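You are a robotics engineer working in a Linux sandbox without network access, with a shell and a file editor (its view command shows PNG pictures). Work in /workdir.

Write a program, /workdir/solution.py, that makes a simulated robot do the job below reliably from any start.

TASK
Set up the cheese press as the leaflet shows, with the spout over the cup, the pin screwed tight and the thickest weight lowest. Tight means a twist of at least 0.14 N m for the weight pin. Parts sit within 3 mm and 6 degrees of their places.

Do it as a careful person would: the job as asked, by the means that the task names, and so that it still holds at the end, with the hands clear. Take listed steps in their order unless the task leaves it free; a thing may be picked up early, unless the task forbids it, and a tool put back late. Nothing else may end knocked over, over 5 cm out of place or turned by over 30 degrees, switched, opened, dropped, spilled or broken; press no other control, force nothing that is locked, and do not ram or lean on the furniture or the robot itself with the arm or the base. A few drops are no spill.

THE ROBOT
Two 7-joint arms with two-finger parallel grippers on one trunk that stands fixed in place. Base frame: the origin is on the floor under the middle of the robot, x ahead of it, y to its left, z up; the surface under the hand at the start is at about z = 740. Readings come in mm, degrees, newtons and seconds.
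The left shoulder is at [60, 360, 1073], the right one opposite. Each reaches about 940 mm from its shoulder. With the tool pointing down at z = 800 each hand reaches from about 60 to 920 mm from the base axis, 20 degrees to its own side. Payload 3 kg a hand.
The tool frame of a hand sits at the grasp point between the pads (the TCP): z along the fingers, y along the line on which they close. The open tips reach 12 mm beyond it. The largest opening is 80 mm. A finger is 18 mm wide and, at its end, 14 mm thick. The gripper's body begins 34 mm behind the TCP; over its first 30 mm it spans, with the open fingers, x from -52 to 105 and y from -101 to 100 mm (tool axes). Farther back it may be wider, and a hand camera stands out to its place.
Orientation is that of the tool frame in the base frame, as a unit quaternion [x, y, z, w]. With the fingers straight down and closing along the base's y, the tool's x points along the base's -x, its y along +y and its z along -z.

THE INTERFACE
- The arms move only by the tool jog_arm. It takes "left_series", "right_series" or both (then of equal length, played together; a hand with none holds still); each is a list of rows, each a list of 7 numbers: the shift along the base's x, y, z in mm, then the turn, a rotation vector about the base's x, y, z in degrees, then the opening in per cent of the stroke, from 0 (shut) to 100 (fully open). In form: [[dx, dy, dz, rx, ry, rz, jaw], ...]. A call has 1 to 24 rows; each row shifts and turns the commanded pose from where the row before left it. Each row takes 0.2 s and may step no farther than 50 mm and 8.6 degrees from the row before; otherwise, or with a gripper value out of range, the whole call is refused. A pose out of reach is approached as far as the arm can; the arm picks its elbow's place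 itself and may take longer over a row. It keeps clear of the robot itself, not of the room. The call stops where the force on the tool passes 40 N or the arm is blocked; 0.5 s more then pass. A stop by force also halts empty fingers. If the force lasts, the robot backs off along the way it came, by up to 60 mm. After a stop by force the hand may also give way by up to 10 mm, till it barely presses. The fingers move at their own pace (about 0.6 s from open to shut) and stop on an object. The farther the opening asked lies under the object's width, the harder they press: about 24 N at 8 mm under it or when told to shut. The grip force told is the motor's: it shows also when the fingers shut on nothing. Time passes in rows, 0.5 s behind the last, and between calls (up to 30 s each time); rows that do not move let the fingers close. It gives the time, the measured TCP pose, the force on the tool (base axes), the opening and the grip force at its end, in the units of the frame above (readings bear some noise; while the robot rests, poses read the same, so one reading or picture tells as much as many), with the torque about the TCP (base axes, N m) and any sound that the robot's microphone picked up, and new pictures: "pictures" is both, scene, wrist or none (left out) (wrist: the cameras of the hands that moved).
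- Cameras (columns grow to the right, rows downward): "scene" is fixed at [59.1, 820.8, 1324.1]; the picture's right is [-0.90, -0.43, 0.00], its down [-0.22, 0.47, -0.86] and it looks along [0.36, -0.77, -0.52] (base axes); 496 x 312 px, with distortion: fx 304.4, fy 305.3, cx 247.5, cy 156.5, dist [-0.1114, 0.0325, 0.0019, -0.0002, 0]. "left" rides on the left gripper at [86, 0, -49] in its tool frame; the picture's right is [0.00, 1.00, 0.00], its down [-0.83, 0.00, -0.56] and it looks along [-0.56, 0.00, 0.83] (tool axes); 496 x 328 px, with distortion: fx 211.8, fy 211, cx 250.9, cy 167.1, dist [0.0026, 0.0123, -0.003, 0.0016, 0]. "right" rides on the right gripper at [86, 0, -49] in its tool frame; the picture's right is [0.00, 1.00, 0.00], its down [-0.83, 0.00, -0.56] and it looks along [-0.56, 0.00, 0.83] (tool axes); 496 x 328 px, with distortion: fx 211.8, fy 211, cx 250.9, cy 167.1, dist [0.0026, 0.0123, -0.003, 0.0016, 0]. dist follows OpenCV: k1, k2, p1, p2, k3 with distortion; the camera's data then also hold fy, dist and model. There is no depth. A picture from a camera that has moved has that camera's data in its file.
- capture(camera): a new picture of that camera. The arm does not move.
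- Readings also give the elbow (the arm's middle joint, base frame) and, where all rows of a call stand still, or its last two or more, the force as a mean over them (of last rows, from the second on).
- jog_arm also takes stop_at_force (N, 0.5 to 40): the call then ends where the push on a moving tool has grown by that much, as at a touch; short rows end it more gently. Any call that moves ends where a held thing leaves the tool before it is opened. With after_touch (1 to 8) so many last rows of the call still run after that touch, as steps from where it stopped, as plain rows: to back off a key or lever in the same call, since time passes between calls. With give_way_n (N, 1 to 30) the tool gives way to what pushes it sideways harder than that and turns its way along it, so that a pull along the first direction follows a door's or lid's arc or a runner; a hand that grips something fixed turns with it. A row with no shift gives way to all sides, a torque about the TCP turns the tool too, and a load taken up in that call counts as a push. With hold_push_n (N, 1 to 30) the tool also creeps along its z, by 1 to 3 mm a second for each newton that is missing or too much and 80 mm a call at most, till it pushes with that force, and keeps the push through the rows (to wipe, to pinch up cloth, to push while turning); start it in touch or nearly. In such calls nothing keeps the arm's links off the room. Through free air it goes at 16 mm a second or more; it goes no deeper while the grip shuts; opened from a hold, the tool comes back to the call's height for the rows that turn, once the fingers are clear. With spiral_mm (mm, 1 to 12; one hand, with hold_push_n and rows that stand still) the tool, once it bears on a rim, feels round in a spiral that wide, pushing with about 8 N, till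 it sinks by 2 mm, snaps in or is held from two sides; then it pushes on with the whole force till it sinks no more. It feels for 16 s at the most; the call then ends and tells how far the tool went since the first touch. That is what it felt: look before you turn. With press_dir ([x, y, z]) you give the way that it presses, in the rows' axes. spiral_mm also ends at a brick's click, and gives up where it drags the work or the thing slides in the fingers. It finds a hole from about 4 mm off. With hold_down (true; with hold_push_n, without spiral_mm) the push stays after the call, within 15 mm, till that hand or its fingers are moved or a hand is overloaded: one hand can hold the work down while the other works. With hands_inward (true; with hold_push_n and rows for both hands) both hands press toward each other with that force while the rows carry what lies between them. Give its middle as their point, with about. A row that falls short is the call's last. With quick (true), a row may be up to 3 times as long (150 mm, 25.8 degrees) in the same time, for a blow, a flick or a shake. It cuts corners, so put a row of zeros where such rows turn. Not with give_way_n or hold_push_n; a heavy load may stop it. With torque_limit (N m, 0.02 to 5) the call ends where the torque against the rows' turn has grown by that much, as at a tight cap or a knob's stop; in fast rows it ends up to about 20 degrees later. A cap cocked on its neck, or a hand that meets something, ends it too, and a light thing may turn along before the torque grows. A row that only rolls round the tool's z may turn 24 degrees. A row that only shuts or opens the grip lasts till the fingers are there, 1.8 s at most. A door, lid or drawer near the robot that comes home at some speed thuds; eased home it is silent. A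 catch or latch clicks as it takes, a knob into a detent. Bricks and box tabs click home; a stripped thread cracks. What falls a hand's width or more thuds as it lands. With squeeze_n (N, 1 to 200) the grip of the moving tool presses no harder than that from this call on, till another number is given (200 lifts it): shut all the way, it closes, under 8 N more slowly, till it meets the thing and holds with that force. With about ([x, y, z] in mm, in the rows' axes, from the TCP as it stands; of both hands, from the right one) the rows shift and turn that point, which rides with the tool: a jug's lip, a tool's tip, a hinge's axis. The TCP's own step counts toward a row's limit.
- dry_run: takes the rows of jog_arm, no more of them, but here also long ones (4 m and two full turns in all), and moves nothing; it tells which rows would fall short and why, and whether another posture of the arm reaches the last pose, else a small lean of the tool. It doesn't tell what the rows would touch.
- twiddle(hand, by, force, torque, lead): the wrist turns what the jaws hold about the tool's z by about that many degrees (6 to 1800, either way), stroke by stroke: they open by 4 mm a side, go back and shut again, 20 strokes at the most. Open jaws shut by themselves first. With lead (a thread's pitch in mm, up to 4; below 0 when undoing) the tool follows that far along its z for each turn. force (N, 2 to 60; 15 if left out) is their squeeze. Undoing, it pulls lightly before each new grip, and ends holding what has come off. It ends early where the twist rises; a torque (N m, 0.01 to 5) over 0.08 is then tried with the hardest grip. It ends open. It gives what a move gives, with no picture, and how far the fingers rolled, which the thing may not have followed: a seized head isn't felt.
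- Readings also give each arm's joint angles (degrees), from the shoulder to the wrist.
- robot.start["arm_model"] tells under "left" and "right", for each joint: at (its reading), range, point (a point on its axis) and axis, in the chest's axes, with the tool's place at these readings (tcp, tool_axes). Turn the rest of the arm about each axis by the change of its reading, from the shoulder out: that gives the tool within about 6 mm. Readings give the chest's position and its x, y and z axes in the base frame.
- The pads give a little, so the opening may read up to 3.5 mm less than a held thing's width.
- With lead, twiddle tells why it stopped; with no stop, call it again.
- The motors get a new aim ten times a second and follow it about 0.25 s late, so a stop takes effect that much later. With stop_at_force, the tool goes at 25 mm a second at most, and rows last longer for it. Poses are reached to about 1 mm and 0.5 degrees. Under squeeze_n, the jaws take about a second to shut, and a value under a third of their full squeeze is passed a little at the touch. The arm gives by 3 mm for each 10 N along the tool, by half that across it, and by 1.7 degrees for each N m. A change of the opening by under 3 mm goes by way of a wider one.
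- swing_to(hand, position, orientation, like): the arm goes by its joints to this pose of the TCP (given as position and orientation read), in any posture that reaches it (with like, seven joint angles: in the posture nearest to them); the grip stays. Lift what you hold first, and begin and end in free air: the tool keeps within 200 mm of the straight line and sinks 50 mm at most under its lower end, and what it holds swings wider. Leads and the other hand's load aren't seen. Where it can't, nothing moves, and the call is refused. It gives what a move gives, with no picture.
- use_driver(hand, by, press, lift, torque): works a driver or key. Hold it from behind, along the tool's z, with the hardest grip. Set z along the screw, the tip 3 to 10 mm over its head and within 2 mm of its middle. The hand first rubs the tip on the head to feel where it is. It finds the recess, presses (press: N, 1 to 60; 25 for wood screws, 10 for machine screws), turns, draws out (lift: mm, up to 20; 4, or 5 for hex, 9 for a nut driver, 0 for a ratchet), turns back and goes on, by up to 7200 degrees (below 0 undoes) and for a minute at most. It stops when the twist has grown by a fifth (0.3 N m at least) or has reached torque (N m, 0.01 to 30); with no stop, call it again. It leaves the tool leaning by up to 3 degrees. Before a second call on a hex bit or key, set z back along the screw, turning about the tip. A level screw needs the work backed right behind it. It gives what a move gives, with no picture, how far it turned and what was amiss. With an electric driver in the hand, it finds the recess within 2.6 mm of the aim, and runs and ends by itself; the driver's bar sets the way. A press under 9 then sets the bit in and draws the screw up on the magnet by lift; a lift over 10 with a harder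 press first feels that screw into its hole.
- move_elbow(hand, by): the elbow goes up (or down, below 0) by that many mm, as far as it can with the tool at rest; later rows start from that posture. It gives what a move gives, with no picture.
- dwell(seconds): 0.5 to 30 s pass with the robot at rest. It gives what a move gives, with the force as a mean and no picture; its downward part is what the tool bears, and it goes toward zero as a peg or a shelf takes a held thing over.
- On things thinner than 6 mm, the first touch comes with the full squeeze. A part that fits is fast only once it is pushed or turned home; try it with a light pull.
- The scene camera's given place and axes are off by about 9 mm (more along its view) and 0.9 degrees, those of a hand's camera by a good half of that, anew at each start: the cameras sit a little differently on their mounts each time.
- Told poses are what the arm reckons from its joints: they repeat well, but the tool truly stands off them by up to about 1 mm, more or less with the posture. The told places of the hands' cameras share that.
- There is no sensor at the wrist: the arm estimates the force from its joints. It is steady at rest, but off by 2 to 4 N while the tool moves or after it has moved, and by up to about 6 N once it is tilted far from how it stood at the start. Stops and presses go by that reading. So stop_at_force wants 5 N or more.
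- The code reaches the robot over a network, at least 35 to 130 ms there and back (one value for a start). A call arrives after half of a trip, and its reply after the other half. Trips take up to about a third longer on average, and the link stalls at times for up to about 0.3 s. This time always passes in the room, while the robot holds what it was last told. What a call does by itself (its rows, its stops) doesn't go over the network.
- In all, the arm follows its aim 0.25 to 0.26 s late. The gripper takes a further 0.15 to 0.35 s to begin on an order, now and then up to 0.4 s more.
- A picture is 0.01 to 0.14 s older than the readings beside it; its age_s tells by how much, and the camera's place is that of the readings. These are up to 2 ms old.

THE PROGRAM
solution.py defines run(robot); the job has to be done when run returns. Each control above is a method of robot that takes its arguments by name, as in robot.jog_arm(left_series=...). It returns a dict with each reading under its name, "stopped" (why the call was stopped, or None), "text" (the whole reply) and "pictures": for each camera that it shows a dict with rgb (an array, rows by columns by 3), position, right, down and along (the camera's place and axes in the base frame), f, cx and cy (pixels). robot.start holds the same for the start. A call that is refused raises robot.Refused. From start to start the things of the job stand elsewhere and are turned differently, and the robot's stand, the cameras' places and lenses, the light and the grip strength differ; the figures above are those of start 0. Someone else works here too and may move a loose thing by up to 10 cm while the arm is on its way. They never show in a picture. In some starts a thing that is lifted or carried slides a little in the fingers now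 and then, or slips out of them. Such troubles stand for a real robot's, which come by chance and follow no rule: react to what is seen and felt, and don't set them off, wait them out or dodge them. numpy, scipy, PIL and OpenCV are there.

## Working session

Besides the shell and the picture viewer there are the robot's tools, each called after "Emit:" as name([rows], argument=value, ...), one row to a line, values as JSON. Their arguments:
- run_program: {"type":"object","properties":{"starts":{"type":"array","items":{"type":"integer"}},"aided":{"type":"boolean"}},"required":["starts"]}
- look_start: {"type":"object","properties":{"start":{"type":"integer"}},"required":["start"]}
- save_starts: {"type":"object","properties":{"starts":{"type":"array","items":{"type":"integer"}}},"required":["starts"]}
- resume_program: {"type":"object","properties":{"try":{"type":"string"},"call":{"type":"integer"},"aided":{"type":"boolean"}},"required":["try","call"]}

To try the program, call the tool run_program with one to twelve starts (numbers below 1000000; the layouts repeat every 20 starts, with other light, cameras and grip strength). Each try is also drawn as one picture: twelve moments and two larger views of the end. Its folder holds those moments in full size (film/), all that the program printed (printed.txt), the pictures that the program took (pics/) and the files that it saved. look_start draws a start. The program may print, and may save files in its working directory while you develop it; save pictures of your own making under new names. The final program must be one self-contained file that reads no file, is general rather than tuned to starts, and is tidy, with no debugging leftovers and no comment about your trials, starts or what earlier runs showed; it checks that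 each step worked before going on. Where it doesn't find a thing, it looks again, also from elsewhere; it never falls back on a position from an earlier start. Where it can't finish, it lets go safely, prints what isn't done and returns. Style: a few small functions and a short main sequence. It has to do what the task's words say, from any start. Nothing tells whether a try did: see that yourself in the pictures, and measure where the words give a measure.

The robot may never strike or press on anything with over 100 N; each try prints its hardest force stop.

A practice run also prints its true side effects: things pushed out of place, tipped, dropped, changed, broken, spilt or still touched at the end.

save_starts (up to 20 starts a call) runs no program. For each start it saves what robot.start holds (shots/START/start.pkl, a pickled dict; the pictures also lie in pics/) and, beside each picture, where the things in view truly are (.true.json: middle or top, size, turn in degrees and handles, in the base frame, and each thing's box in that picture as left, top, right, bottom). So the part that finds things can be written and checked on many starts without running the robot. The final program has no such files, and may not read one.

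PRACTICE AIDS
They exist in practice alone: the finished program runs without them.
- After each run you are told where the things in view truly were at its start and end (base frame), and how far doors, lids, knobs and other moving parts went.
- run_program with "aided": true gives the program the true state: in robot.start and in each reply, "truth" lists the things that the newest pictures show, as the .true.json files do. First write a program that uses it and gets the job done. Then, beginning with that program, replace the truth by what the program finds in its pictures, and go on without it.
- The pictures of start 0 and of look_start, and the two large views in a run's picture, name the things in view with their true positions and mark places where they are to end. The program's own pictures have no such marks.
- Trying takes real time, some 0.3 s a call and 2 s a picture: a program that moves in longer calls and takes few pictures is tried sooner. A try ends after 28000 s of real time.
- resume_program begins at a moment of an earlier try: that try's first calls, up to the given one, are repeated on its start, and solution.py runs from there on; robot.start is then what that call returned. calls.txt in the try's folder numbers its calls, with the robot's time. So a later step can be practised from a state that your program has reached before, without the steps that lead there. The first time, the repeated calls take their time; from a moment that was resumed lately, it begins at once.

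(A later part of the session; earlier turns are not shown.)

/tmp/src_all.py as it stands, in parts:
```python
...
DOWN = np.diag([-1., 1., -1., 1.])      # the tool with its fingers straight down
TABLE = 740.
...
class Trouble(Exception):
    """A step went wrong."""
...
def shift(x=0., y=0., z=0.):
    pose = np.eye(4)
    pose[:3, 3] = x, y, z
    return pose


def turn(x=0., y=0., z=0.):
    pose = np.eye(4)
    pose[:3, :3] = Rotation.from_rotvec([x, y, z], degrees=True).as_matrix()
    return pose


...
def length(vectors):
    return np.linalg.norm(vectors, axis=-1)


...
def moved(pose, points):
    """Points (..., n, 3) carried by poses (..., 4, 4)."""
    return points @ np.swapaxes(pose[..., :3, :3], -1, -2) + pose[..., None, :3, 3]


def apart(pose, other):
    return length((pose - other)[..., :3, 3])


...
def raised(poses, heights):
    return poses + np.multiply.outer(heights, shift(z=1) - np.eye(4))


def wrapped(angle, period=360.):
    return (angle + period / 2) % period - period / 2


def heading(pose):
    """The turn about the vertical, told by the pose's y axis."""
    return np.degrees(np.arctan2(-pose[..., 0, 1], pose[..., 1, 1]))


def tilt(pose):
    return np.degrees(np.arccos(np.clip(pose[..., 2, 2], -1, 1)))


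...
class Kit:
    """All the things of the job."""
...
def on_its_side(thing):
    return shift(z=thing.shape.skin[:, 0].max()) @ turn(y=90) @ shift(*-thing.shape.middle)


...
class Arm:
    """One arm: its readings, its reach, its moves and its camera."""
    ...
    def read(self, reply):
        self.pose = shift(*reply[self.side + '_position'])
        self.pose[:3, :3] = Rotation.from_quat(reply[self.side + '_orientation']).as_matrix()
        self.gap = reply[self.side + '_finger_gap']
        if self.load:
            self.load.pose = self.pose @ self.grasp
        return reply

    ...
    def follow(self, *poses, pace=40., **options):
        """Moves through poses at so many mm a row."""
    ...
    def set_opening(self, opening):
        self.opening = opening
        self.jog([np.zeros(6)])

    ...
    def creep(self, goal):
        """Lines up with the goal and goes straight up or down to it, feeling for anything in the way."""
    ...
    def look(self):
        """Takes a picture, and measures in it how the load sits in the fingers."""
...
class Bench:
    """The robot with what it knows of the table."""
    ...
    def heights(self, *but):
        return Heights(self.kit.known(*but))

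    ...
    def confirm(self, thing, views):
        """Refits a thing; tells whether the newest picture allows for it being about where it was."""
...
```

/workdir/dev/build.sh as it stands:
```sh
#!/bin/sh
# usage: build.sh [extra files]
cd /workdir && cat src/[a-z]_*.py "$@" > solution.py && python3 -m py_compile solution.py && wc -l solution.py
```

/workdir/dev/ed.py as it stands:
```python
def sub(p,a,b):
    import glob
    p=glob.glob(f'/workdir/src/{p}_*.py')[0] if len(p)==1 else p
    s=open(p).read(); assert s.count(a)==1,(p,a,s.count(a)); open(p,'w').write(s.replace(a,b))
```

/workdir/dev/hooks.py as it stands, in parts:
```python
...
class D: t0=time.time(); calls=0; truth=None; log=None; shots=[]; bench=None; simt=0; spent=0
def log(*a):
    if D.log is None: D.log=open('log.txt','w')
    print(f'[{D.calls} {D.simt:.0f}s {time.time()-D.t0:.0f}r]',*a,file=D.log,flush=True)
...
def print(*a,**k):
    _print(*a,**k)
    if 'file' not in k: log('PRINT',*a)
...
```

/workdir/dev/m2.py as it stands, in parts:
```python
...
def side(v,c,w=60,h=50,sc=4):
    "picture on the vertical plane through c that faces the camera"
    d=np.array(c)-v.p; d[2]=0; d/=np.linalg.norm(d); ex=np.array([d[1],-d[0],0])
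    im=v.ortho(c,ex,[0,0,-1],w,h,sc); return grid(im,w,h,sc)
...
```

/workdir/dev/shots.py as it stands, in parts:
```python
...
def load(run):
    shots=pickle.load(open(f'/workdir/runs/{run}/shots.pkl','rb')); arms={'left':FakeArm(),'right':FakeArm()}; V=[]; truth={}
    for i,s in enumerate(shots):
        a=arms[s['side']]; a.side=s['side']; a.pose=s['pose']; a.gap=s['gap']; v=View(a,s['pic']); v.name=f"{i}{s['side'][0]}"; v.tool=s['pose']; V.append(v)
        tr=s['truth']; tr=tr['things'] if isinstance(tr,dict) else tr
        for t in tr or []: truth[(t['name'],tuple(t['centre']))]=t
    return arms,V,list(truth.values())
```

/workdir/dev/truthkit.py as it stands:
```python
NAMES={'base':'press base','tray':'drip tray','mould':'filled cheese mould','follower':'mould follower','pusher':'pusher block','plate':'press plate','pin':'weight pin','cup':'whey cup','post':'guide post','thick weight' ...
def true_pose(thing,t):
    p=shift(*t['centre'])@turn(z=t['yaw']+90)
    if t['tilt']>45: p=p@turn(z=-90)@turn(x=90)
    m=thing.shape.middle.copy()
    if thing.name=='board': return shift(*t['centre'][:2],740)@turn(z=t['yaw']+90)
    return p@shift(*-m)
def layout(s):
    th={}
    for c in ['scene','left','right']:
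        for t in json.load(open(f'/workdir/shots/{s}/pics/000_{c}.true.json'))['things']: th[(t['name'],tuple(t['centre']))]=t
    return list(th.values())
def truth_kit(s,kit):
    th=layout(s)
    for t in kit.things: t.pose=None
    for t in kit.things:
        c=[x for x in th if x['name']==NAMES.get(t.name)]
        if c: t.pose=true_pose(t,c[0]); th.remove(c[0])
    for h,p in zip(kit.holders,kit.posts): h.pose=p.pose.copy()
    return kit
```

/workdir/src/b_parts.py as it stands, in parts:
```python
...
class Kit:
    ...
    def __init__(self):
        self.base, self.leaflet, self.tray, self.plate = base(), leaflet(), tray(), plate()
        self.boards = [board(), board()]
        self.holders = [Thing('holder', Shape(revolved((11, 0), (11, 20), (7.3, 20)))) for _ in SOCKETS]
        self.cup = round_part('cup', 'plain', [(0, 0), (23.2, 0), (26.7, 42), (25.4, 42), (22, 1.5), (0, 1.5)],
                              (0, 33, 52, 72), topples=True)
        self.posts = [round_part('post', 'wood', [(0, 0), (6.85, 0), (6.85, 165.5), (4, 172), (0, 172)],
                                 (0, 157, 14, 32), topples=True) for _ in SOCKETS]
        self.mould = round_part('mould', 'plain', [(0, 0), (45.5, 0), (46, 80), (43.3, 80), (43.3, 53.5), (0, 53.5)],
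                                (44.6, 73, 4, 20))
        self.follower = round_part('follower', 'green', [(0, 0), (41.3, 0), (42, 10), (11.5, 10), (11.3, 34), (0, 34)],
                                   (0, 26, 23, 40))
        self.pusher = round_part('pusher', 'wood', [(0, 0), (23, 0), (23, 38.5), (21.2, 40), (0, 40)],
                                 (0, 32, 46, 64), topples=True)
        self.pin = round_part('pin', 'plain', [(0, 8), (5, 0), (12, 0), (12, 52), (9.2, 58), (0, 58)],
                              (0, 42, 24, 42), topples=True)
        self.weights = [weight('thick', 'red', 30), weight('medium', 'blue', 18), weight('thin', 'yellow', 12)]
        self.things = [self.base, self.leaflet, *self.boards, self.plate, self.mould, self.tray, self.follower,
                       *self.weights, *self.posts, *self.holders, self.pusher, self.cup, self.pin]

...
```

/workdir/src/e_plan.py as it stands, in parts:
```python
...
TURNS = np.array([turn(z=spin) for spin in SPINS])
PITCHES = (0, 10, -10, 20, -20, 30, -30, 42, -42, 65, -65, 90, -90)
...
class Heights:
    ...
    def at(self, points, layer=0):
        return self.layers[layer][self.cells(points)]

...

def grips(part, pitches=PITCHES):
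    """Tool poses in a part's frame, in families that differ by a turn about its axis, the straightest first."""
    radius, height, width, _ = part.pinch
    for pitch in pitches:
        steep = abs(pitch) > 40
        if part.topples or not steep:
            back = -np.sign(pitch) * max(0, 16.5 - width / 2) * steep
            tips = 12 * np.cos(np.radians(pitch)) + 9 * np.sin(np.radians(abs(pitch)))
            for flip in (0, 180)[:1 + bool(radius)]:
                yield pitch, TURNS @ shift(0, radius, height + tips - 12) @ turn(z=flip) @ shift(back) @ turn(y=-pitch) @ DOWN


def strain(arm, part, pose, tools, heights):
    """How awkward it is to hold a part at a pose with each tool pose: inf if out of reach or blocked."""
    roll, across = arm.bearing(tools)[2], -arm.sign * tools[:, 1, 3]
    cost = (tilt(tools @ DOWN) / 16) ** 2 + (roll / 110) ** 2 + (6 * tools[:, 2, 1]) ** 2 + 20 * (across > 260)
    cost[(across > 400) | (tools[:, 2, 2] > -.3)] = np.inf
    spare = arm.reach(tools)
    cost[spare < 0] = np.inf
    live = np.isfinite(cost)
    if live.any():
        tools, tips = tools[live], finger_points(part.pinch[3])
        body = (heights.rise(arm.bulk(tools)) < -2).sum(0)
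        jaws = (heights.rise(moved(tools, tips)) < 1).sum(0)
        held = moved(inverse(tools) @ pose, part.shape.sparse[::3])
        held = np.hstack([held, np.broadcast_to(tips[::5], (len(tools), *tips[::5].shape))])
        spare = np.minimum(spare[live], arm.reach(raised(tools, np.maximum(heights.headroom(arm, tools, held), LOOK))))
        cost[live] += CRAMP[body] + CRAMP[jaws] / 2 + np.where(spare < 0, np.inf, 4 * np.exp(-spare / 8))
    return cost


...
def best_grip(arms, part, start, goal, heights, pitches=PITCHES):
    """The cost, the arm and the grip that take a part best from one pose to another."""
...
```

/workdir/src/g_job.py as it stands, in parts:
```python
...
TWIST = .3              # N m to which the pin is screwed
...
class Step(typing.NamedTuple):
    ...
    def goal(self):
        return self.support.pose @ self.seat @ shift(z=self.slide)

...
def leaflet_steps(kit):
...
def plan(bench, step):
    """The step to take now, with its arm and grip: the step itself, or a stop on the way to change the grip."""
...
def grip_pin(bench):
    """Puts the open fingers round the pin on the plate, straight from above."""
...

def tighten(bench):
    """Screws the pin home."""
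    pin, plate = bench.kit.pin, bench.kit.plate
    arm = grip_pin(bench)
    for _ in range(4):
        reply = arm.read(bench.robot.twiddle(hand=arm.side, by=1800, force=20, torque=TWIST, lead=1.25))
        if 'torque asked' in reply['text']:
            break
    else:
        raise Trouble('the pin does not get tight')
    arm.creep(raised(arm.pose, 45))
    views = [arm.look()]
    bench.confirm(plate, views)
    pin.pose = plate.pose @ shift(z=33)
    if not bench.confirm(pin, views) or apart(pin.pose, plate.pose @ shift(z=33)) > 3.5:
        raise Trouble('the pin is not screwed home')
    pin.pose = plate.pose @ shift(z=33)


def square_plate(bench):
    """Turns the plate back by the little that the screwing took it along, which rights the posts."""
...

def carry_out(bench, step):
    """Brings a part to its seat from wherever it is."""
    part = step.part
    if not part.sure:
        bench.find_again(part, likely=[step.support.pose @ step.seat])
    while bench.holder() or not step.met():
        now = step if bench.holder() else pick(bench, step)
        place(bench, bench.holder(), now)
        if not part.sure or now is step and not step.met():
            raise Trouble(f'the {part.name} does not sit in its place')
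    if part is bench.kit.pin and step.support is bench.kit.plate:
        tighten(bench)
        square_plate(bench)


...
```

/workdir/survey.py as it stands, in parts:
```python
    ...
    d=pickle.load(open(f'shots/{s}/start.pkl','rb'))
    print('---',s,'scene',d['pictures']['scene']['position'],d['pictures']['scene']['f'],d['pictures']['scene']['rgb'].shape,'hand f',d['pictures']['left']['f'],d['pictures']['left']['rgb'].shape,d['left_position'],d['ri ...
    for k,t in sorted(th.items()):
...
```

```bash
cd /workdir && sed -n '/STEP plate/,$p' runs/015_start24/log.txt | grep -vE 'inhand' | cut -c1-170 | head -70
```

```text
[290 498s 1047r] STEP plate (robot calls took 750r)
[290 498s 1047r]  plan plate direct left pitch 0
[295 511s 1061r]   #70 confirm base True [680.1  54.5 739.7] h0.1 t0.1 d [ 2.6  0.6 -0.4] 0.80 978 err=[ 1.9 -0.5 -0.3] tilt 0 yaw 0.1
[297 515s 1065r]   #71 confirm plate True [757.3 286.1 757.7] h-7.1 t0.0 d [-0.6  0.6  1.2] 0.94 1584 err=[2.3 1.1 0.7] tilt 0 yaw -0.1
[300 519s 1071r]   #72 confirm plate True [757.4 286.1 757.8] h-7.1 t0.0 d [0.1 0.  0.2] 0.90 2015 err=[2.4 1.1 0.8] tilt 0 yaw -0.1
[303 522s 1076r]   #73 confirm plate True [757.5 286.1 757.8] h-7.1 t0.0 d [0.1 0.  0. ] 0.72 2364 err=[2.5 1.1 0.8] tilt 0 yaw -0.1
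[307 529s 1085r]   took plate 23.8
[310 535s 1095r]   #74 confirm base True [679.6  55.3 740.2] h0.3 t0.1 d [-0.5  0.7  0.5] 0.84 736 err=[1.4 0.1 0.2] tilt 0 yaw 0.3
[313 538s 1101r]   #75 confirm base True [679.5  55.4 740.5] h0.4 t0.1 d [-0.1  0.1  0.3] 0.86 747 err=[1.3 0.2 0.5] tilt 0 yaw 0.4
[317 545s 1115r]    jog_arm {'stop_at_force': 6} STOP stopped in row 13 (left hand): the force on the tool changed by as much as was asked; the commanded pose now lies on
[317 545s 1115r]   inserted True off [-0.4 -0.   0.4] F [1.8, -1.3, -2.4]
[321 551s 1123r]   #76 confirm plate True [678.8  55.7 899.8] h0.1 t0.0 d [-0.2 -0.  -0.2] 0.90 1803 err=[1.8 0.7 0.8] tilt 0 yaw 0.1
[321 551s 1123r]   #76 confirm base True [679.3  55.3 740.6] h0.3 t0.1 d [-0.2 -0.1  0.1] 0.84 554 err=[1.1 0.1 0.6] tilt 0 yaw 0.3
[321 551s 1123r]  placed plate [-0.4  0.1  0.2] h-0.2 t0.1 True
[321 551s 1123r] STEP pin (robot calls took 824r)
[321 551s 1124r]  plan pin direct right pitch 0
[325 561s 1136r]   #77 confirm pin True [ 693.3 -434.   740.1] h-0.0 t0.0 d [ 0.6  2.6 -0.5] 0.84 168 err=[0.3 1.1 0.1] tilt 0
[328 565s 1139r]   #78 confirm pin True [ 693.1 -433.9  740. ] h-0.0 t0.0 d [-0.1  0.1 -0.1] 0.78 206 err=[0.1 1.2 0. ] tilt 0
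[331 568s 1143r]   #79 confirm pin True [ 692.6 -433.8  740.6] h-0.0 t0.0 d [-0.5  0.   0.6] 0.81 282 err=[-0.3  1.2  0.6] tilt 0
[335 574s 1150r]   took pin 23.5
[338 581s 1161r]   #80 confirm plate True [676.4  55.3 899.7] h0.1 t0.1 d [-2.4 -0.4 -0.1] 0.92 1317 err=[-0.7  0.3  0.7] tilt 0 yaw 0.1
[341 585s 1166r]   #81 confirm plate True [676.4  55.3 899.5] h0.1 t0.2 d [ 0.  -0.  -0.2] 0.87 1455 err=[-0.7  0.3  0.5] tilt 0 yaw 0.1
[344 588s 1173r]   inserted True off [0.4 0.1 1.9] F [0.8, -0.3, 1.8]
[348 594s 1180r]   #82 confirm pin True [677.3  55.6 940.4] h40.1 t0.0 d [ 0.7  0.  -1. ] 0.78 221 err=[0.3 0.6 0.4] tilt 0
[348 594s 1180r]   #82 confirm base True [678.1  54.5 740.6] h0.0 t0.2 d [-1.3 -0.8 -0. ] 0.89 526 err=[-0.2 -0.4  0.5] tilt 0 yaw 0.0
[348 594s 1180r]  placed pin [2.5 1.  0.9] h40.3 t0.2 True
[353 607s 1193r]   #83 confirm plate True [679.6  55.7 899.9] h0.2 t0.2 d [4.6 1.1 0.4] 0.91 1204 err=[2.5 0.7 0.9] tilt 0 yaw 0.2
[356 610s 1196r]   #84 confirm plate True [679.5  55.9 899.9] h0.3 t0.2 d [-0.1  0.2  0. ] 0.89 1352 err=[2.4 0.9 0.9] tilt 0 yaw 0.3
[359 679s 1302r]    twiddle {'hand': 'left', 'by': 1800, 'force': 20, 'torque': 0.3, 'lead': 1.25} STOP None [677.9, 57.4, 979.6] F [0.9, -0.5, -0.4] T [-0.04, 0.05, -0.1
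[360 740s 1396r]    twiddle {'hand': 'left', 'by': 1800, 'force': 20, 'torque': 0.3, 'lead': 1.25} STOP None [677.5, 59.5, 977.3] F [0.0, -0.1, -0.1] T [-0.08, -0.23, 0.1
[361 765s 1441r]    twiddle {'hand': 'left', 'by': 1800, 'force': 20, 'torque': 0.3, 'lead': 1.25} STOP the twist at the wrist rose to the torque asked for [677.8, 59.0, 
[363 768s 1445r]   #85 confirm plate True [679.2  58.4 899.6] h-0.9 t0.2 d [-0.3  2.6 -0.3] 0.78 1517 err=[1.1 0.5 0.6] tilt 0 yaw 0.1
[363 768s 1445r]   #85 confirm pin True [678.2  58.9 932.9] h-0.9 t0.1 d [-0.9  0.4  0.3] 0.81 270 err=[ 0.2  0.9 -0.1] tilt 0
[366 775s 1453r]   #86 confirm plate True [679.8  59.2 899.7] h-1.0 t0.2 d [0.6 0.7 0.1] 0.89 1245 err=[1.7 1.2 0.7] tilt 0 yaw -0.0
[369 779s 1458r]   #87 confirm plate True [679.8  59.2 899.8] h-1.0 t0.2 d [-0.   0.1  0.1] 0.89 1402 err=[1.7 1.3 0.8] tilt 0 yaw 0.0
[375 788s 1471r] STEP thick weight (robot calls took 1168r)
[375 788s 1472r]  plan thick weight direct right pitch 0
[379 798s 1483r]   #88 confirm thick weight True [ 566.4 -357.1  748.8] h-0.0 t0.0 d [-0.4  1.6  0.7] 0.90 354 err=[-0.6  0.9  0.8] tilt 0
[379 798s 1483r]   search thin weight 1 True [ 473.9 -307.8  747.8] h0.0 t0.0 0.87 312 err=[-0.1  1.2 -0.2] tilt 0
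[383 803s 1489r]   #89 confirm thick weight True [ 566.4 -357.3  748.7] h-0.0 t0.1 d [ 0.  -0.2 -0.1] 0.80 466 err=[-0.6  0.7  0.7] tilt 0
[386 807s 1493r]   #90 confirm thick weight True [ 566.2 -357.2  748.8] h-0.0 t0.1 d [-0.1  0.1  0.1] 0.82 573 err=[-0.8  0.8  0.8] tilt 0
[390 814s 1502r]   took thick weight 57.8
[393 820s 1513r]   #91 confirm plate True [677.7  58.8 899.7] h-0.1 t0.2 d [-2.1 -0.4 -0.2] 0.92 994 err=[-0.4  0.8  0.7] tilt 0 yaw -0.1
[396 823s 1519r]   #92 confirm plate True [677.7  58.7 899.4] h-0.1 t0.2 d [ 0.1 -0.  -0.2] 0.91 1137 err=[-0.3  0.8  0.4] tilt 0 yaw -0.1
[400 831s 1536r]   inserted True off [ 0.7 -0.2 -1.4] F [1.2, -2.3, -3.9]
[404 836s 1543r]   #93 confirm thick weight True [678.8  58.5 913.4] h34.9 t0.0 d [ 0.4 -0.3  1.4] 0.85 352 err=[-0.2 -0.5  0.4] tilt 0
[404 836s 1543r]   #93 confirm base True [678.3  54.3 740.6] h0.0 t0.2 d [ 0.3 -0.2 -0. ] 0.83 564 err=[ 0.  -0.7  0.5] tilt 0 yaw 0.0
[404 836s 1543r]  placed thick weight [ 1.  -0.1  0. ] h35.0 t0.2 True
[404 836s 1543r] STEP medium weight (robot calls took 1238r)
[404 836s 1543r]  plan medium weight direct right pitch 0
[406 840s 1548r]   #94 confirm medium weight True [ 554.1 -224.9  749. ] h0.0 t0.0 d [-0.8  0.7  0.6] 0.86 425 err=[-0.9  0.1  1. ] tilt 0
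[410 846s 1554r]   #95 confirm medium weight True [ 554.  -224.9  748.9] h0.0 t0.1 d [-0.1  0.1 -0.1] 0.81 586 err=[-1.   0.1  0.9] tilt 0
[414 853s 1563r]   took medium weight 56.2
[417 859s 1574r]   #96 confirm plate True [678.2  58.6 899.1] h-0.2 t0.3 d [ 0.3  0.1 -0.4] 0.91 1016 err=[0.1 0.7 0.1] tilt 0 yaw -0.2
[420 863s 1582r]   #97 confirm plate True [678.1  58.6 899.2] h-0.2 t0.3 d [-0.1  0.   0.1] 0.93 1092 err=[-0.   0.7  0.2] tilt 0 yaw -0.2
[424 870s 1596r]   inserted True off [-0.4 -1.2  0.2] F [1.5, -0.5, 0.0]
[428 876s 1604r]   #98 confirm medium weight True [677.6  57.7 943.3] h19.9 t0.0 d [ 0.1  0.1 -0. ] 0.85 381 err=[-0.4 -0.3  0.3] tilt 0
[428 876s 1605r]   #98 confirm base True [678.3  54.4 740.5] h0.1 t0.2 d [ 0.   0.2 -0.1] 0.87 579 err=[ 0.  -0.5  0.4] tilt 0 yaw 0.1
[428 876s 1605r]  placed medium weight [-0.2 -1.2  0.2] h20.0 t0.4 True
[428 876s 1605r] STEP thin weight (robot calls took 1298r)
[428 876s 1605r]  plan thin weight direct right pitch 0
[430 882s 1611r]   #99 confirm thin weight True [ 473.1 -308.7  749.2] h-0.0 t0.0 d [-0.8 -0.9  1.3] 0.76 438 err=[-0.9  0.3  1.2] tilt 0
[434 887s 1617r]   #100 confirm thin weight True [ 472.7 -308.7  749.3] h-0.0 t0.1 d [-0.3  0.   0.1] 0.88 585 err=[-1.3  0.3  1.3] tilt 0
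[438 893s 1623r]   took thin weight 57.8
[441 899s 1633r]   #101 confirm plate True [677.9  58.6 899.2] h-0.2 t0.4 d [-0.1 -0.2  0.1] 0.93 1054 err=[-0.3  0.6  0.2] tilt 0 yaw -0.2
[444 902s 1639r]   #102 confirm plate True [677.8  58.6 899.3] h-0.2 t0.4 d [-0.1  0.   0.1] 0.93 1098 err=[-0.4  0.7  0.3] tilt 0 yaw -0.2
[448 909s 1650r]   inserted True off [ 0.4 -0.   0.4] F [-2.1, -1.1, 2.0]
[452 915s 1659r]   #103 confirm thin weight True [678.4  58.5 961.8] h30.0 t0.0 d [ 0.6 -0.3  0.1] 0.84 410 err=[-0.6 -0.5  0.8] tilt 0
[452 915s 1659r]   #103 confirm base True [678.3  54.5 740.5] h-0.0 t0.2 d [-0.  0.  0.] 0.80 551 err=[-0.  -0.4  0.4] tilt 0 yaw -0.0
[452 915s 1659r]  placed thin weight [ 1.2 -0.3  0.5] h30.3 t0.5 True
```

View /workdir/runs/015_start27/film.png

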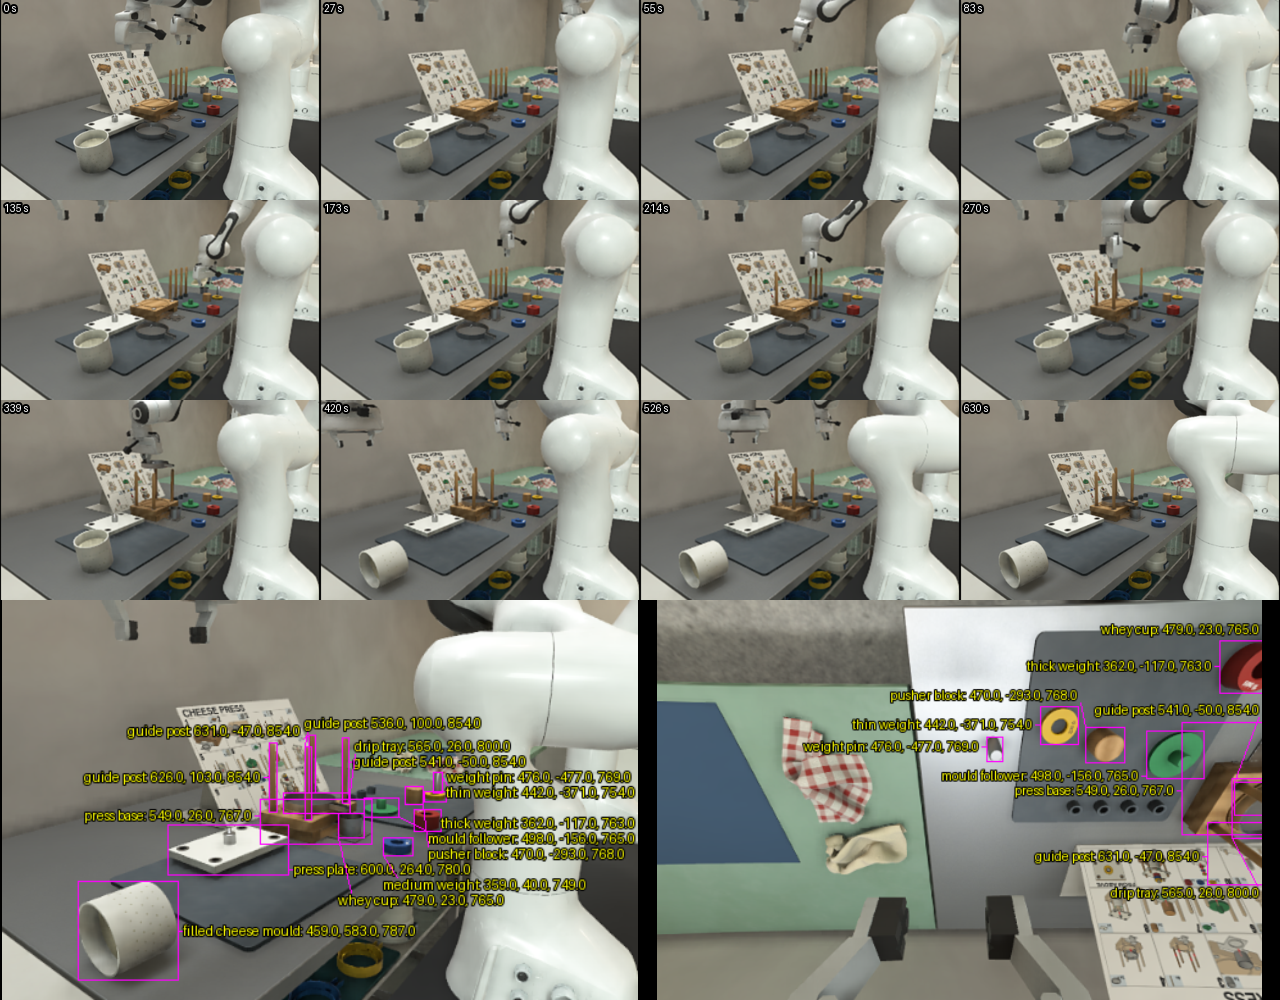

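```bash
cd /workdir && grep -B5 -A14 'PRINT follower' runs/015_start12/log.txt | cut -c1-200; echo; grep -B5 -A14 'PRINT cup' runs/015_start25/log.txt | cut -c1-200; echo;  grep -B7 -A12 'PRINT medium' runs/015_start35/log.txt | cut -c1-200
```

```text
[267 483s 1066r]  plan follower direct right pitch 0
[272 500s 1084r]   #63 confirm follower True [ 630.2 -315.1  747.7] h-0.0 t0.0 d [ 0.8  0.5 -0.8] 0.90 480 err=[ 0.2 -0.1 -0.3] tilt 0
[275 503s 1090r]   #64 confirm follower True [ 630.1 -315.2  748.1] h-0.0 t0.0 d [-0.1 -0.1  0.4] 0.87 611 err=[ 0.1 -0.2  0.1] tilt 0
[278 507s 1094r]   #65 confirm follower True [ 629.9 -315.2  748.4] h-0.0 t0.0 d [-0.2 -0.   0.3] 0.81 770 err=[-0.1 -0.2  0.4] tilt 0
[282 514s 1102r]    jog_arm {} STOP stopped in row 6 (right hand): the held thing left the tool; the commanded pose is now the measured one [629.9, -315.4, 804.3] F [-0.4, -0.3, -2.1] T [0.3, -0.13, 0
[282 514s 1102r] PRINT follower: it slipped out of the fingers
[290 526s 1121r]   search follower 3 True [ 630.3 -317.   748.3] h0.0 t0.0 0.95 752 err=[0.3 0.  0.3] tilt 0
[290 526s 1121r]  plan follower direct right pitch 0
[292 532s 1128r]   #69 confirm follower True [ 630.3 -316.9  748.1] h0.0 t0.0 d [-0.1  0.1 -0.2] 0.88 533 err=[0.3 0.1 0.1] tilt 0
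[296 538s 1134r]   #70 confirm follower True [ 630.3 -316.8  748.4] h0.0 t0.0 d [-0.   0.1  0.2] 0.79 771 err=[0.3 0.2 0.4] tilt 0
[300 544s 1142r]   took follower 23.1
[303 549s 1153r]   #71 inhand follower d [-0.7  0.7 -0. ] [-0.1  0.8 -0. ] 0.74 685 err=[-0.7  0.7  0.9] tilt 0
[303 549s 1153r]   #71 confirm mould True [652.3 -31.6 794.6] h-179.8 t0.1 d [-0.1  1.7 -0.2] 0.81 556 err=[-0.7  0.4  0.6] tilt 0
[307 555s 1164r]   #72 inhand follower d [0.1 0.1 0.2] [0.3 0.  0. ] 0.63 685 err=[-0.8  1.   0.8] tilt 0
[307 555s 1164r]   #72 confirm mould True [652.2 -31.8 794.9] h-179.8 t0.0 d [-0.  -0.2  0.3] 0.83 580 err=[-0.8  0.2  0.9] tilt 0
[311 561s 1173r]   inserted True off [ 0.3  0.2 -1. ] F [-1.3, 0.1, 1.5]
[315 566s 1180r]   #73 confirm follower True [652.9 -32.5 849.2] h85.5 t0.0 d [ 0.2 -0.6  0.3] 0.73 390 err=[-0.1 -0.5  0.2] tilt 0
[315 566s 1181r]   #73 confirm base True [651.7 -33.  739.8] h-0.2 t0.3 d [-0.   0.7 -0.4] 0.71 1180 err=[-0.5 -0.8 -0.1] tilt 0 yaw -0.2
[315 566s 1181r]  placed follower [-0.6  1.4 -0.2] h-94.7 t0.0 True
[315 566s 1184r] STEP pusher (robot calls took 856r)

[48 121s 463r]   #17 confirm cup True [ 613.2 -508.5  747.7] h-0.0 t0.0 d [ 0.2 -0.3 -0.1] 0.86 434 err=[ 0.2 -0.5 -0.3] tilt 0
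[52 127s 472r]   #18 confirm cup True [ 613.  -508.2  747.3] h-0.0 t0.0 d [-0.2  0.3 -0.3] 0.82 542 err=[ 0.  -0.2 -0.7] tilt 0
[55 131s 477r]   #19 confirm cup True [ 613.2 -508.1  747.8] h-0.0 t0.1 d [0.1 0.1 0.5] 0.81 750 err=[ 0.1 -0.1 -0.2] tilt 0
[59 138s 487r]   took cup 52.5
[61 143s 496r]    jog_arm {} STOP stopped in row 16 (right hand): the held thing left the tool; the commanded pose is now the measured one [580.7, -161.3, 867.3] F [0.4, 0.2, 2.2] T [0.03, 0.07, -0.25
[61 143s 496r] PRINT cup: it slipped out of the fingers
[69 154s 515r]   search cup 3 True [ 611.9 -255.8  746. ] h0.0 t0.0 0.91 790 err=[-0.1 -0.8 -2. ] tilt 0
[69 154s 516r]  plan cup direct right pitch 0
[72 165s 528r]   #23 confirm cup True [ 612.4 -256.   747.1] h0.0 t0.0 d [ 0.6 -0.2  1.1] 0.69 565 err=[ 0.4 -1.  -0.9] tilt 0
[75 169s 533r]   #24 confirm cup True [ 612.2 -255.2  748.3] h-0.0 t0.1 d [-0.2  0.7  1.3] 0.76 725 err=[ 0.2 -0.2  0.3] tilt 0
[79 175s 541r]   took cup 52.1
[82 180s 548r]   #25 inhand cup d [-0.7 -0.3 -0.2] [-0.2 -0.5  0. ] 0.80 641 err=[ 1.2 -0.1  0. ] tilt 0
[82 180s 548r]   #25 confirm base True [ 665.7 -120.4  740.4] h3.4 t0.1 d [0.  0.6 1.5] 0.82 1829 err=[ 0.6 -0.4  0.5] tilt 0 yaw 0.4
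[86 186s 557r]   #26 inhand cup d [ 0.1 -0.1  0. ] [-0.  -0.3  0. ] 0.82 614 err=[0.8 0.3 0.7] tilt 1
[86 186s 557r]   #26 confirm base True [ 665.8 -120.3  740.3] h3.6 t0.1 d [ 0.1  0.1 -0.1] 0.72 1234 err=[ 0.6 -0.5  0.3] tilt 0 yaw 0.6
[89 190s 564r]    jog_arm {'stop_at_force': 6} STOP stopped in row 8 (right hand): the force on the tool changed by as much as was asked; the commanded pose now lies on the row's line, as far along as
[89 190s 564r]   inserted True off [ 0.4 -0.1  0.7] F [0.4, -0.9, 0.4]
[93 195s 570r]   #27 confirm cup True [ 562.1 -127.4  745.3] h83.7 t0.0 d [-0.8 -0.6  0.7] 0.78 601 err=[ 0.1 -0.4  1.3] tilt 0
[93 195s 570r]   #27 confirm base True [ 665.9 -120.3  740.2] h3.5 t0.1 d [ 0.1 -0.  -0.1] 0.84 2419 err=[ 0.7 -0.4  0.2] tilt 0 yaw 0.5
[93 195s 570r]  placed cup [-0.6 -0.8  1.6] h80.2 t0.1 True

[403 852s 1630r]   #94 confirm thick weight True [ 513.  -117.3  912.4] h41.3 t0.1 d [-0.7 -0.6  1.7] 0.89 372 err=[-1.   0.7 -0.6] tilt 0
[403 852s 1630r]   #94 confirm base True [ 514.4 -118.5  739.9] h-4.3 t0.1 d [-0.1  0.2  0.2] 0.86 523 err=[ 0.2  1.  -0.1] tilt 0 yaw -0.3
[403 852s 1630r]  placed thick weight [-0.  -0.8 -0.5] h45.1 t0.4 True
[403 852s 1630r] STEP medium weight (robot calls took 1275r)
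[403 852s 1630r]  plan medium weight direct right pitch 30
[405 857s 1636r]   #95 confirm medium weight True [ 285.9 -414.5  749.2] h-0.0 t0.0 d [-0.5  0.2  0.6] 0.86 398 err=[-0.1  0.5  1.2] tilt 0
[409 862s 1642r]   #96 confirm medium weight True [ 286.  -414.3  748.6] h-0.0 t0.0 d [ 0.1  0.2 -0.6] 0.79 594 err=[0.  0.7 0.6] tilt 0
[413 869s 1648r] PRINT medium weight: the fingers missed it
[421 882s 1664r]   search medium weight 3 True [ 361.3 -479.7  748.3] h-0.0 t0.0 0.87 624 err=[0.3 0.3 0.3] tilt 0
[421 882s 1665r]  plan medium weight direct right pitch 10
[423 888s 1670r]   #100 confirm medium weight True [ 361.4 -479.6  748.3] h-0.0 t0.0 d [0.1 0.1 0. ] 0.85 414 err=[0.4 0.4 0.3] tilt 0
[427 893s 1676r]   #101 confirm medium weight True [ 361.3 -479.4  748.2] h-0.0 t0.1 d [-0.1  0.2 -0.1] 0.83 606 err=[0.3 0.6 0.2] tilt 0
[431 900s 1684r]   took medium weight 57.0
[434 906s 1694r]   #102 inhand medium weight d [-0.3  1.7  0.4] [-0.3 -0.4  0. ] 0.71 653 err=[-1.   1.   0.3] tilt 1
[434 906s 1694r]   #102 confirm plate True [ 513.2 -116.5  898.8] h-3.8 t0.5 d [-0.  -0.  -0.1] 0.88 947 err=[-0.9  1.4 -0.2] tilt 0 yaw 0.2
[437 909s 1700r]   #103 inhand medium weight d [ 0.1 -0.2 -0.1] [0.2 0.1 0. ] 0.69 655 err=[-1.   0.8  0.6] tilt 0
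[437 909s 1701r]   #103 confirm plate True [ 513.3 -116.7  898.7] h-3.8 t0.4 d [ 0.1 -0.2 -0.1] 0.88 850 err=[-0.9  1.2 -0.3] tilt 0 yaw 0.2
[441 917s 1714r]    jog_arm {'stop_at_force': 6} STOP stopped in row 15 (right hand): the force on the tool changed by as much as was asked; the commanded pose now lies on the row's line, as far along
[441 917s 1714r]   inserted True off [-0.6 -0.   0.5] F [-0.7, -1.0, -0.2]
[445 923s 1721r]   #104 confirm medium weight True [ 512.3 -117.4  942.8] h46.2 t0.0 d [-0.1 -0.6 -0.4] 0.88 383 err=[-0.7  0.6 -0.2] tilt 0
```

```bash
cd /workdir && cat > dev/t13.py <<'EOF'
import pickle,sys,glob,numpy as np
for r in sorted(glob.glob('/workdir/runs/'+sys.argv[1]+'*')):
    S=pickle.load(open(r+'/shots.pkl','rb')); out=[]; last=None; b=None
    for i,s in enumerate(S):
        T={x['name']:x for x in s['truth'] or []}; b=T.get('press base',b)
        p=T.get('press plate')
        if p and b and p['centre'][2]>915 and p['centre'][2]<925:
            a=np.radians(b['yaw']+90); R=np.array([[np.cos(a),np.sin(a)],[-np.sin(a),np.cos(a)]])
            d=R@(np.array(p['centre'][:2])-b['centre'][:2])-[34.5,0]; k=(round(d[0],1),round(d[1],1),(p['yaw']-b['yaw']+90)%180-90)
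            if k!=last: out.append(f"n{len(s['state']['press'])}:{k[0]},{k[1]},{k[2]:.0f}"); last=k
    print(r[-7:],' '.join(out))
EOF
python3 dev/t13.py 015
```

```text
start12 n10:-1.5,1.0,0 n11:-0.5,0.0,0
start20 n10:-0.6,-2.1,0 n11:0.4,-2.0,0 n11:1.4,-1.8,-2 n12:1.4,-1.8,0
start22 n10:0.6,0.2,0 n11:1.6,0.1,0 n11:0.6,1.2,0
start23 n10:-0.5,-1.0,0 n11:0.5,-1.0,0 n11:0.5,1.0,-2 n12:-0.5,2.0,0 n12:0.5,2.0,0
start24 n10:-1.5,0.0,0 n11:-0.5,3.0,-1 n12:-0.5,3.0,0
start25 n10:-0.4,0.2,1 n11:0.6,0.2,1 n11:-0.4,0.2,-1 n12:-0.5,-0.8,0 n14:-0.4,0.2,0
start27 
start29 n10:-0.5,1.0,0 n11:0.5,1.0,0 n11:-0.5,0.0,-2 n12:-0.5,1.0,0
start31 n10:-1.4,1.3,0 n11:-0.4,1.2,0 n11:-0.4,0.2,0
start35 n10:0.4,2.4,1 n11:-0.5,1.4,0 n13:-1.5,1.3,0
```

```bash
cd /workdir && python3 - <<'EOF'
exec(open('/workdir/dev/ed.py').read())
s=open('src/g_job.py').read()
a=s.index('def tighten(bench):'); b=s.index('def carry_out(')
s=s[:a]+'''def let_go_of_pin(bench, arm):
    """Opens the fingers and rises; measures how the plate stands over the base, and that the pin is down."""
    kit = bench.kit
    arm.set_opening(kit.pin.pinch[3])
    arm.creep(raised(arm.pose, 45))
    views = [arm.look()]
    seen = bench.confirm(kit.base, views) and bench.confirm(kit.plate, views)
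    kit.pin.pose = home = kit.plate.pose @ shift(z=33)
    if not (seen and bench.confirm(kit.pin, views)) or apart(kit.pin.pose, home) > 3.5:
        raise Trouble('the pin is not seen screwed home')
    kit.pin.pose = home


def tighten(bench):
    """Screws the pin home. That takes the plate along as far as the posts allow, so it is brought back."""
    base, plate = bench.kit.base, bench.kit.plate
    arm = grip_pin(bench)
    for _ in range(4):
        reply = arm.read(bench.robot.twiddle(hand=arm.side, by=1800, force=20, torque=TWIST, lead=1.25))
        if 'torque asked' in reply['text']:
            break
    else:
        raise Trouble('the pin does not get tight')
    let_go_of_pin(bench, arm)
    for _ in range(3):
        back, twist = (base.pose - plate.pose)[:2, 3], wrapped(heading(base.pose) - heading(plate.pose), 180)
        if length(back) > 1.2 or abs(twist) > .8:
            hold = shift(*(plate.pose - arm.pose)[:2, 3], -45) @ arm.pose
            arm.creep(hold)
            arm.set_opening(0)
            arm.follow(shift(*back) @ hold @ turn(z=-twist), pace=1, stop_at_force=6)
            plate.pose = shift(*back) @ plate.pose @ turn(z=twist)
            let_go_of_pin(bench, arm)


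'''+s[b:]
open('src/g_job.py','w').write(s)
sub('g','''        tighten(bench)
        square_plate(bench)
''','''        tighten(bench)
''')
sub('b',"(44.6, 73, 4, 20))","(44.6, 73, 4, 20), topples=True)")
sub('e',"back = -np.sign(pitch) * max(0, 16.5 - width / 2) * steep","back = -np.sign(pitch) * max(0, 16.5 - width / 2) if steep and not radius else 0")
EOF
cat > dev/drops.py <<'EOF'

# ---- dev: lets parts fall on their way, to practise the recovery
import zlib
class Drop: todo=None; rng=None
DROPS=['post','post','pin','mould','cup','pusher','follower','thin weight','tray','plate']
_follow=Arm.follow
def _dropping(arm,*poses,**k):
    if Drop.todo is None:
        Drop.rng=np.random.default_rng(zlib.crc32(repr(arm.robot.start['left_position']).encode())); Drop.todo=list(DROPS)
    if arm.load and len(poses)>3 and arm.load.name in Drop.todo and not getattr(arm.load,'dropped',0):
        n=int(Drop.rng.integers(1,len(poses))); low=lambda p:moved(p@arm.grasp,arm.load.shape.sparse)[:,2].min()-TABLE
        H=D.bench.heights(arm.load); clear=[i for i in range(1,len(poses)) if H.at(moved(poses[i]@arm.grasp,arm.load.shape.sparse),1).max()<TABLE+MAXUNDER]
        if clear:
            n=int(Drop.rng.choice(clear)); Drop.todo.remove(arm.load.name); arm.load.dropped=1
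            _follow(arm,*poses[:n],**k); o=arm.opening; arm.opening=min(80,arm.gap+6)
            log('DROP',arm.load.name,'at',poses[n][:3,3],'height',round(low(poses[n])))
            _follow(arm,*poses[n:n+3],**k); arm.opening=80.; _follow(arm,arm.pose); arm.set_opening(0); return None
    return _follow(arm,*poses,**k)
Arm.follow=_dropping
MAXUNDER=35
_p=persist
def persist(b,s):
    try: _p(b,s)
    except Trouble as e:
        log('GAVE UP',e)
        if s.part.name not in('post','cup','thin weight','pin'): raise
        s.part.pose=None
EOF
sh dev/build.sh dev/hooks.py dev/drops.py
cat > dev/t12.py <<'EOF'
exec(open('/workdir/dev/lib.py').read()); exec(open('/workdir/dev/truthkit.py').read())
KIT=Kit(); Kit=lambda:KIT
s=7
B=Bench(types.SimpleNamespace(start=pickle.load(open(f'/workdir/shots/{s%20}/start.pkl','rb')))); kit=KIT
for name,xy in (('mould',(459,583)),('post',(420,-560)),('post',(300,-200)),('cup',(420,-560)),('pusher',(420,-560))):
  for a in range(0,360,60):
    truth_kit(s%20,kit)
    for t in kit.things: t.sure=t.pose is not None
    for st in leaflet_steps(kit):
        if st.part.name==name: break
        st.part.pose=st.goal()
    p=st.part; p.pose=shift(*xy,740)@turn(z=a)@on_its_side(p); out=[]; t0=time.time()
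    try:
      while True:
        now,arm,g=plan(B,st); c=best_grip([arm],p,p.pose,now.goal(),B.heights(p))[0]
        out.append(('' if now is st else now.support.name+':')+f"{c:.1f}{arm.side[0]}/{tilt(g@DOWN):.0f}"); p.pose=now.goal()
        if now is st: break
    except Trouble as e: out.append('NONE')
    print(name,a,out,round(time.time()-t0),flush=True)
EOF
OMP_NUM_THREADS=1 timeout 570 python3 dev/t12.py
```

```text
1413 solution.py
mould 0 ['20.4l/30'] 10
mould 60 ['board:16.5l/42', '1.6r/0'] 12
mould 120 ['21.0l/30'] 10
mould 180 ['board:38.7l/42', '1.6r/0'] 13
mould 240 ['board:37.2l/42', '1.6r/0'] 14
mould 300 ['21.0l/30'] 10
post 0 ['16.5r/42'] 8
post 60 ['NONE'] 10
post 120 ['board:7.7r/90', '19.6r/42'] 17
post 180 ['board:5.9r/90', '19.6r/42'] 17
post 240 ['16.7r/42'] 8
post 300 ['16.2r/42'] 8
post 0 ['NONE'] 11
post 60 ['NONE'] 10
post 120 ['17.2r/42'] 8
post 180 ['18.3l/42'] 8
post 240 ['board:9.2l/90', '20.1r/65'] 17
post 300 ['NONE'] 10
cup 0 ['board:2.3r/90', 'board:17.2r/42', '1.9r/10'] 22
cup 60 ['board:3.0r/90', 'board:17.2r/42', '1.9r/10'] 22
cup 120 ['board:3.8r/90', 'board:17.2r/42', '1.9r/10'] 23
cup 180 ['board:25.8r/65', '1.7r/10'] 11
cup 240 ['board:17.2r/42', '1.9r/10'] 11
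cup 300 ['board:16.6r/42', '1.9r/10'] 11
pusher 0 ['board:1.9r/90', 'board:17.2r/42', '0.5r/0'] 34
pusher 60 ['board:2.1r/90', 'board:17.2r/42', '0.5r/0'] 38
pusher 120 ['board:1.8r/90', 'board:17.2r/42', '0.5r/0'] 38
pusher 180 ['board:1.3r/90', 'board:17.2r/42', '0.5r/0'] 38
pusher 240 ['board:17.2r/42', '0.5r/0'] 20
pusher 300 ['board:16.6r/42', '0.5r/0'] 17
```

```bash
cd /workdir && python3 - <<'EOF'
exec(open('/workdir/dev/ed.py').read())
s=open('src/e_plan.py').read()
a=s.index('def grips('); b=s.index('def strain(')
s=s[:a]+'''def grips(part, pitches=PITCHES):
    """Tool poses in a part's frame, in families that differ by a turn about its axis, the straightest first."""
    radius, height, width, _ = part.pinch
    for pitch in pitches:
        steep = abs(pitch) > 40
        back = -np.sign(pitch) * max(0, 16.5 - width / 2) if steep and not radius else 0
        tips = 12 * np.cos(np.radians(pitch)) + 9 * np.sin(np.radians(abs(pitch)))
        heights = np.arange(height, 20, -60) if abs(pitch) == 90 else [height + tips - 12]
        for z in heights if part.topples or not steep else ():
            for flip in (0, 180)[:1 + bool(radius)]:
                yield pitch, TURNS @ shift(0, radius, z) @ turn(z=flip) @ shift(back) @ turn(y=-pitch) @ DOWN


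'''+s[b:]
open('src/e_plan.py','w').write(s)
EOF
sh dev/build.sh dev/hooks.py dev/drops.py
```

```text
1414 solution.py
```

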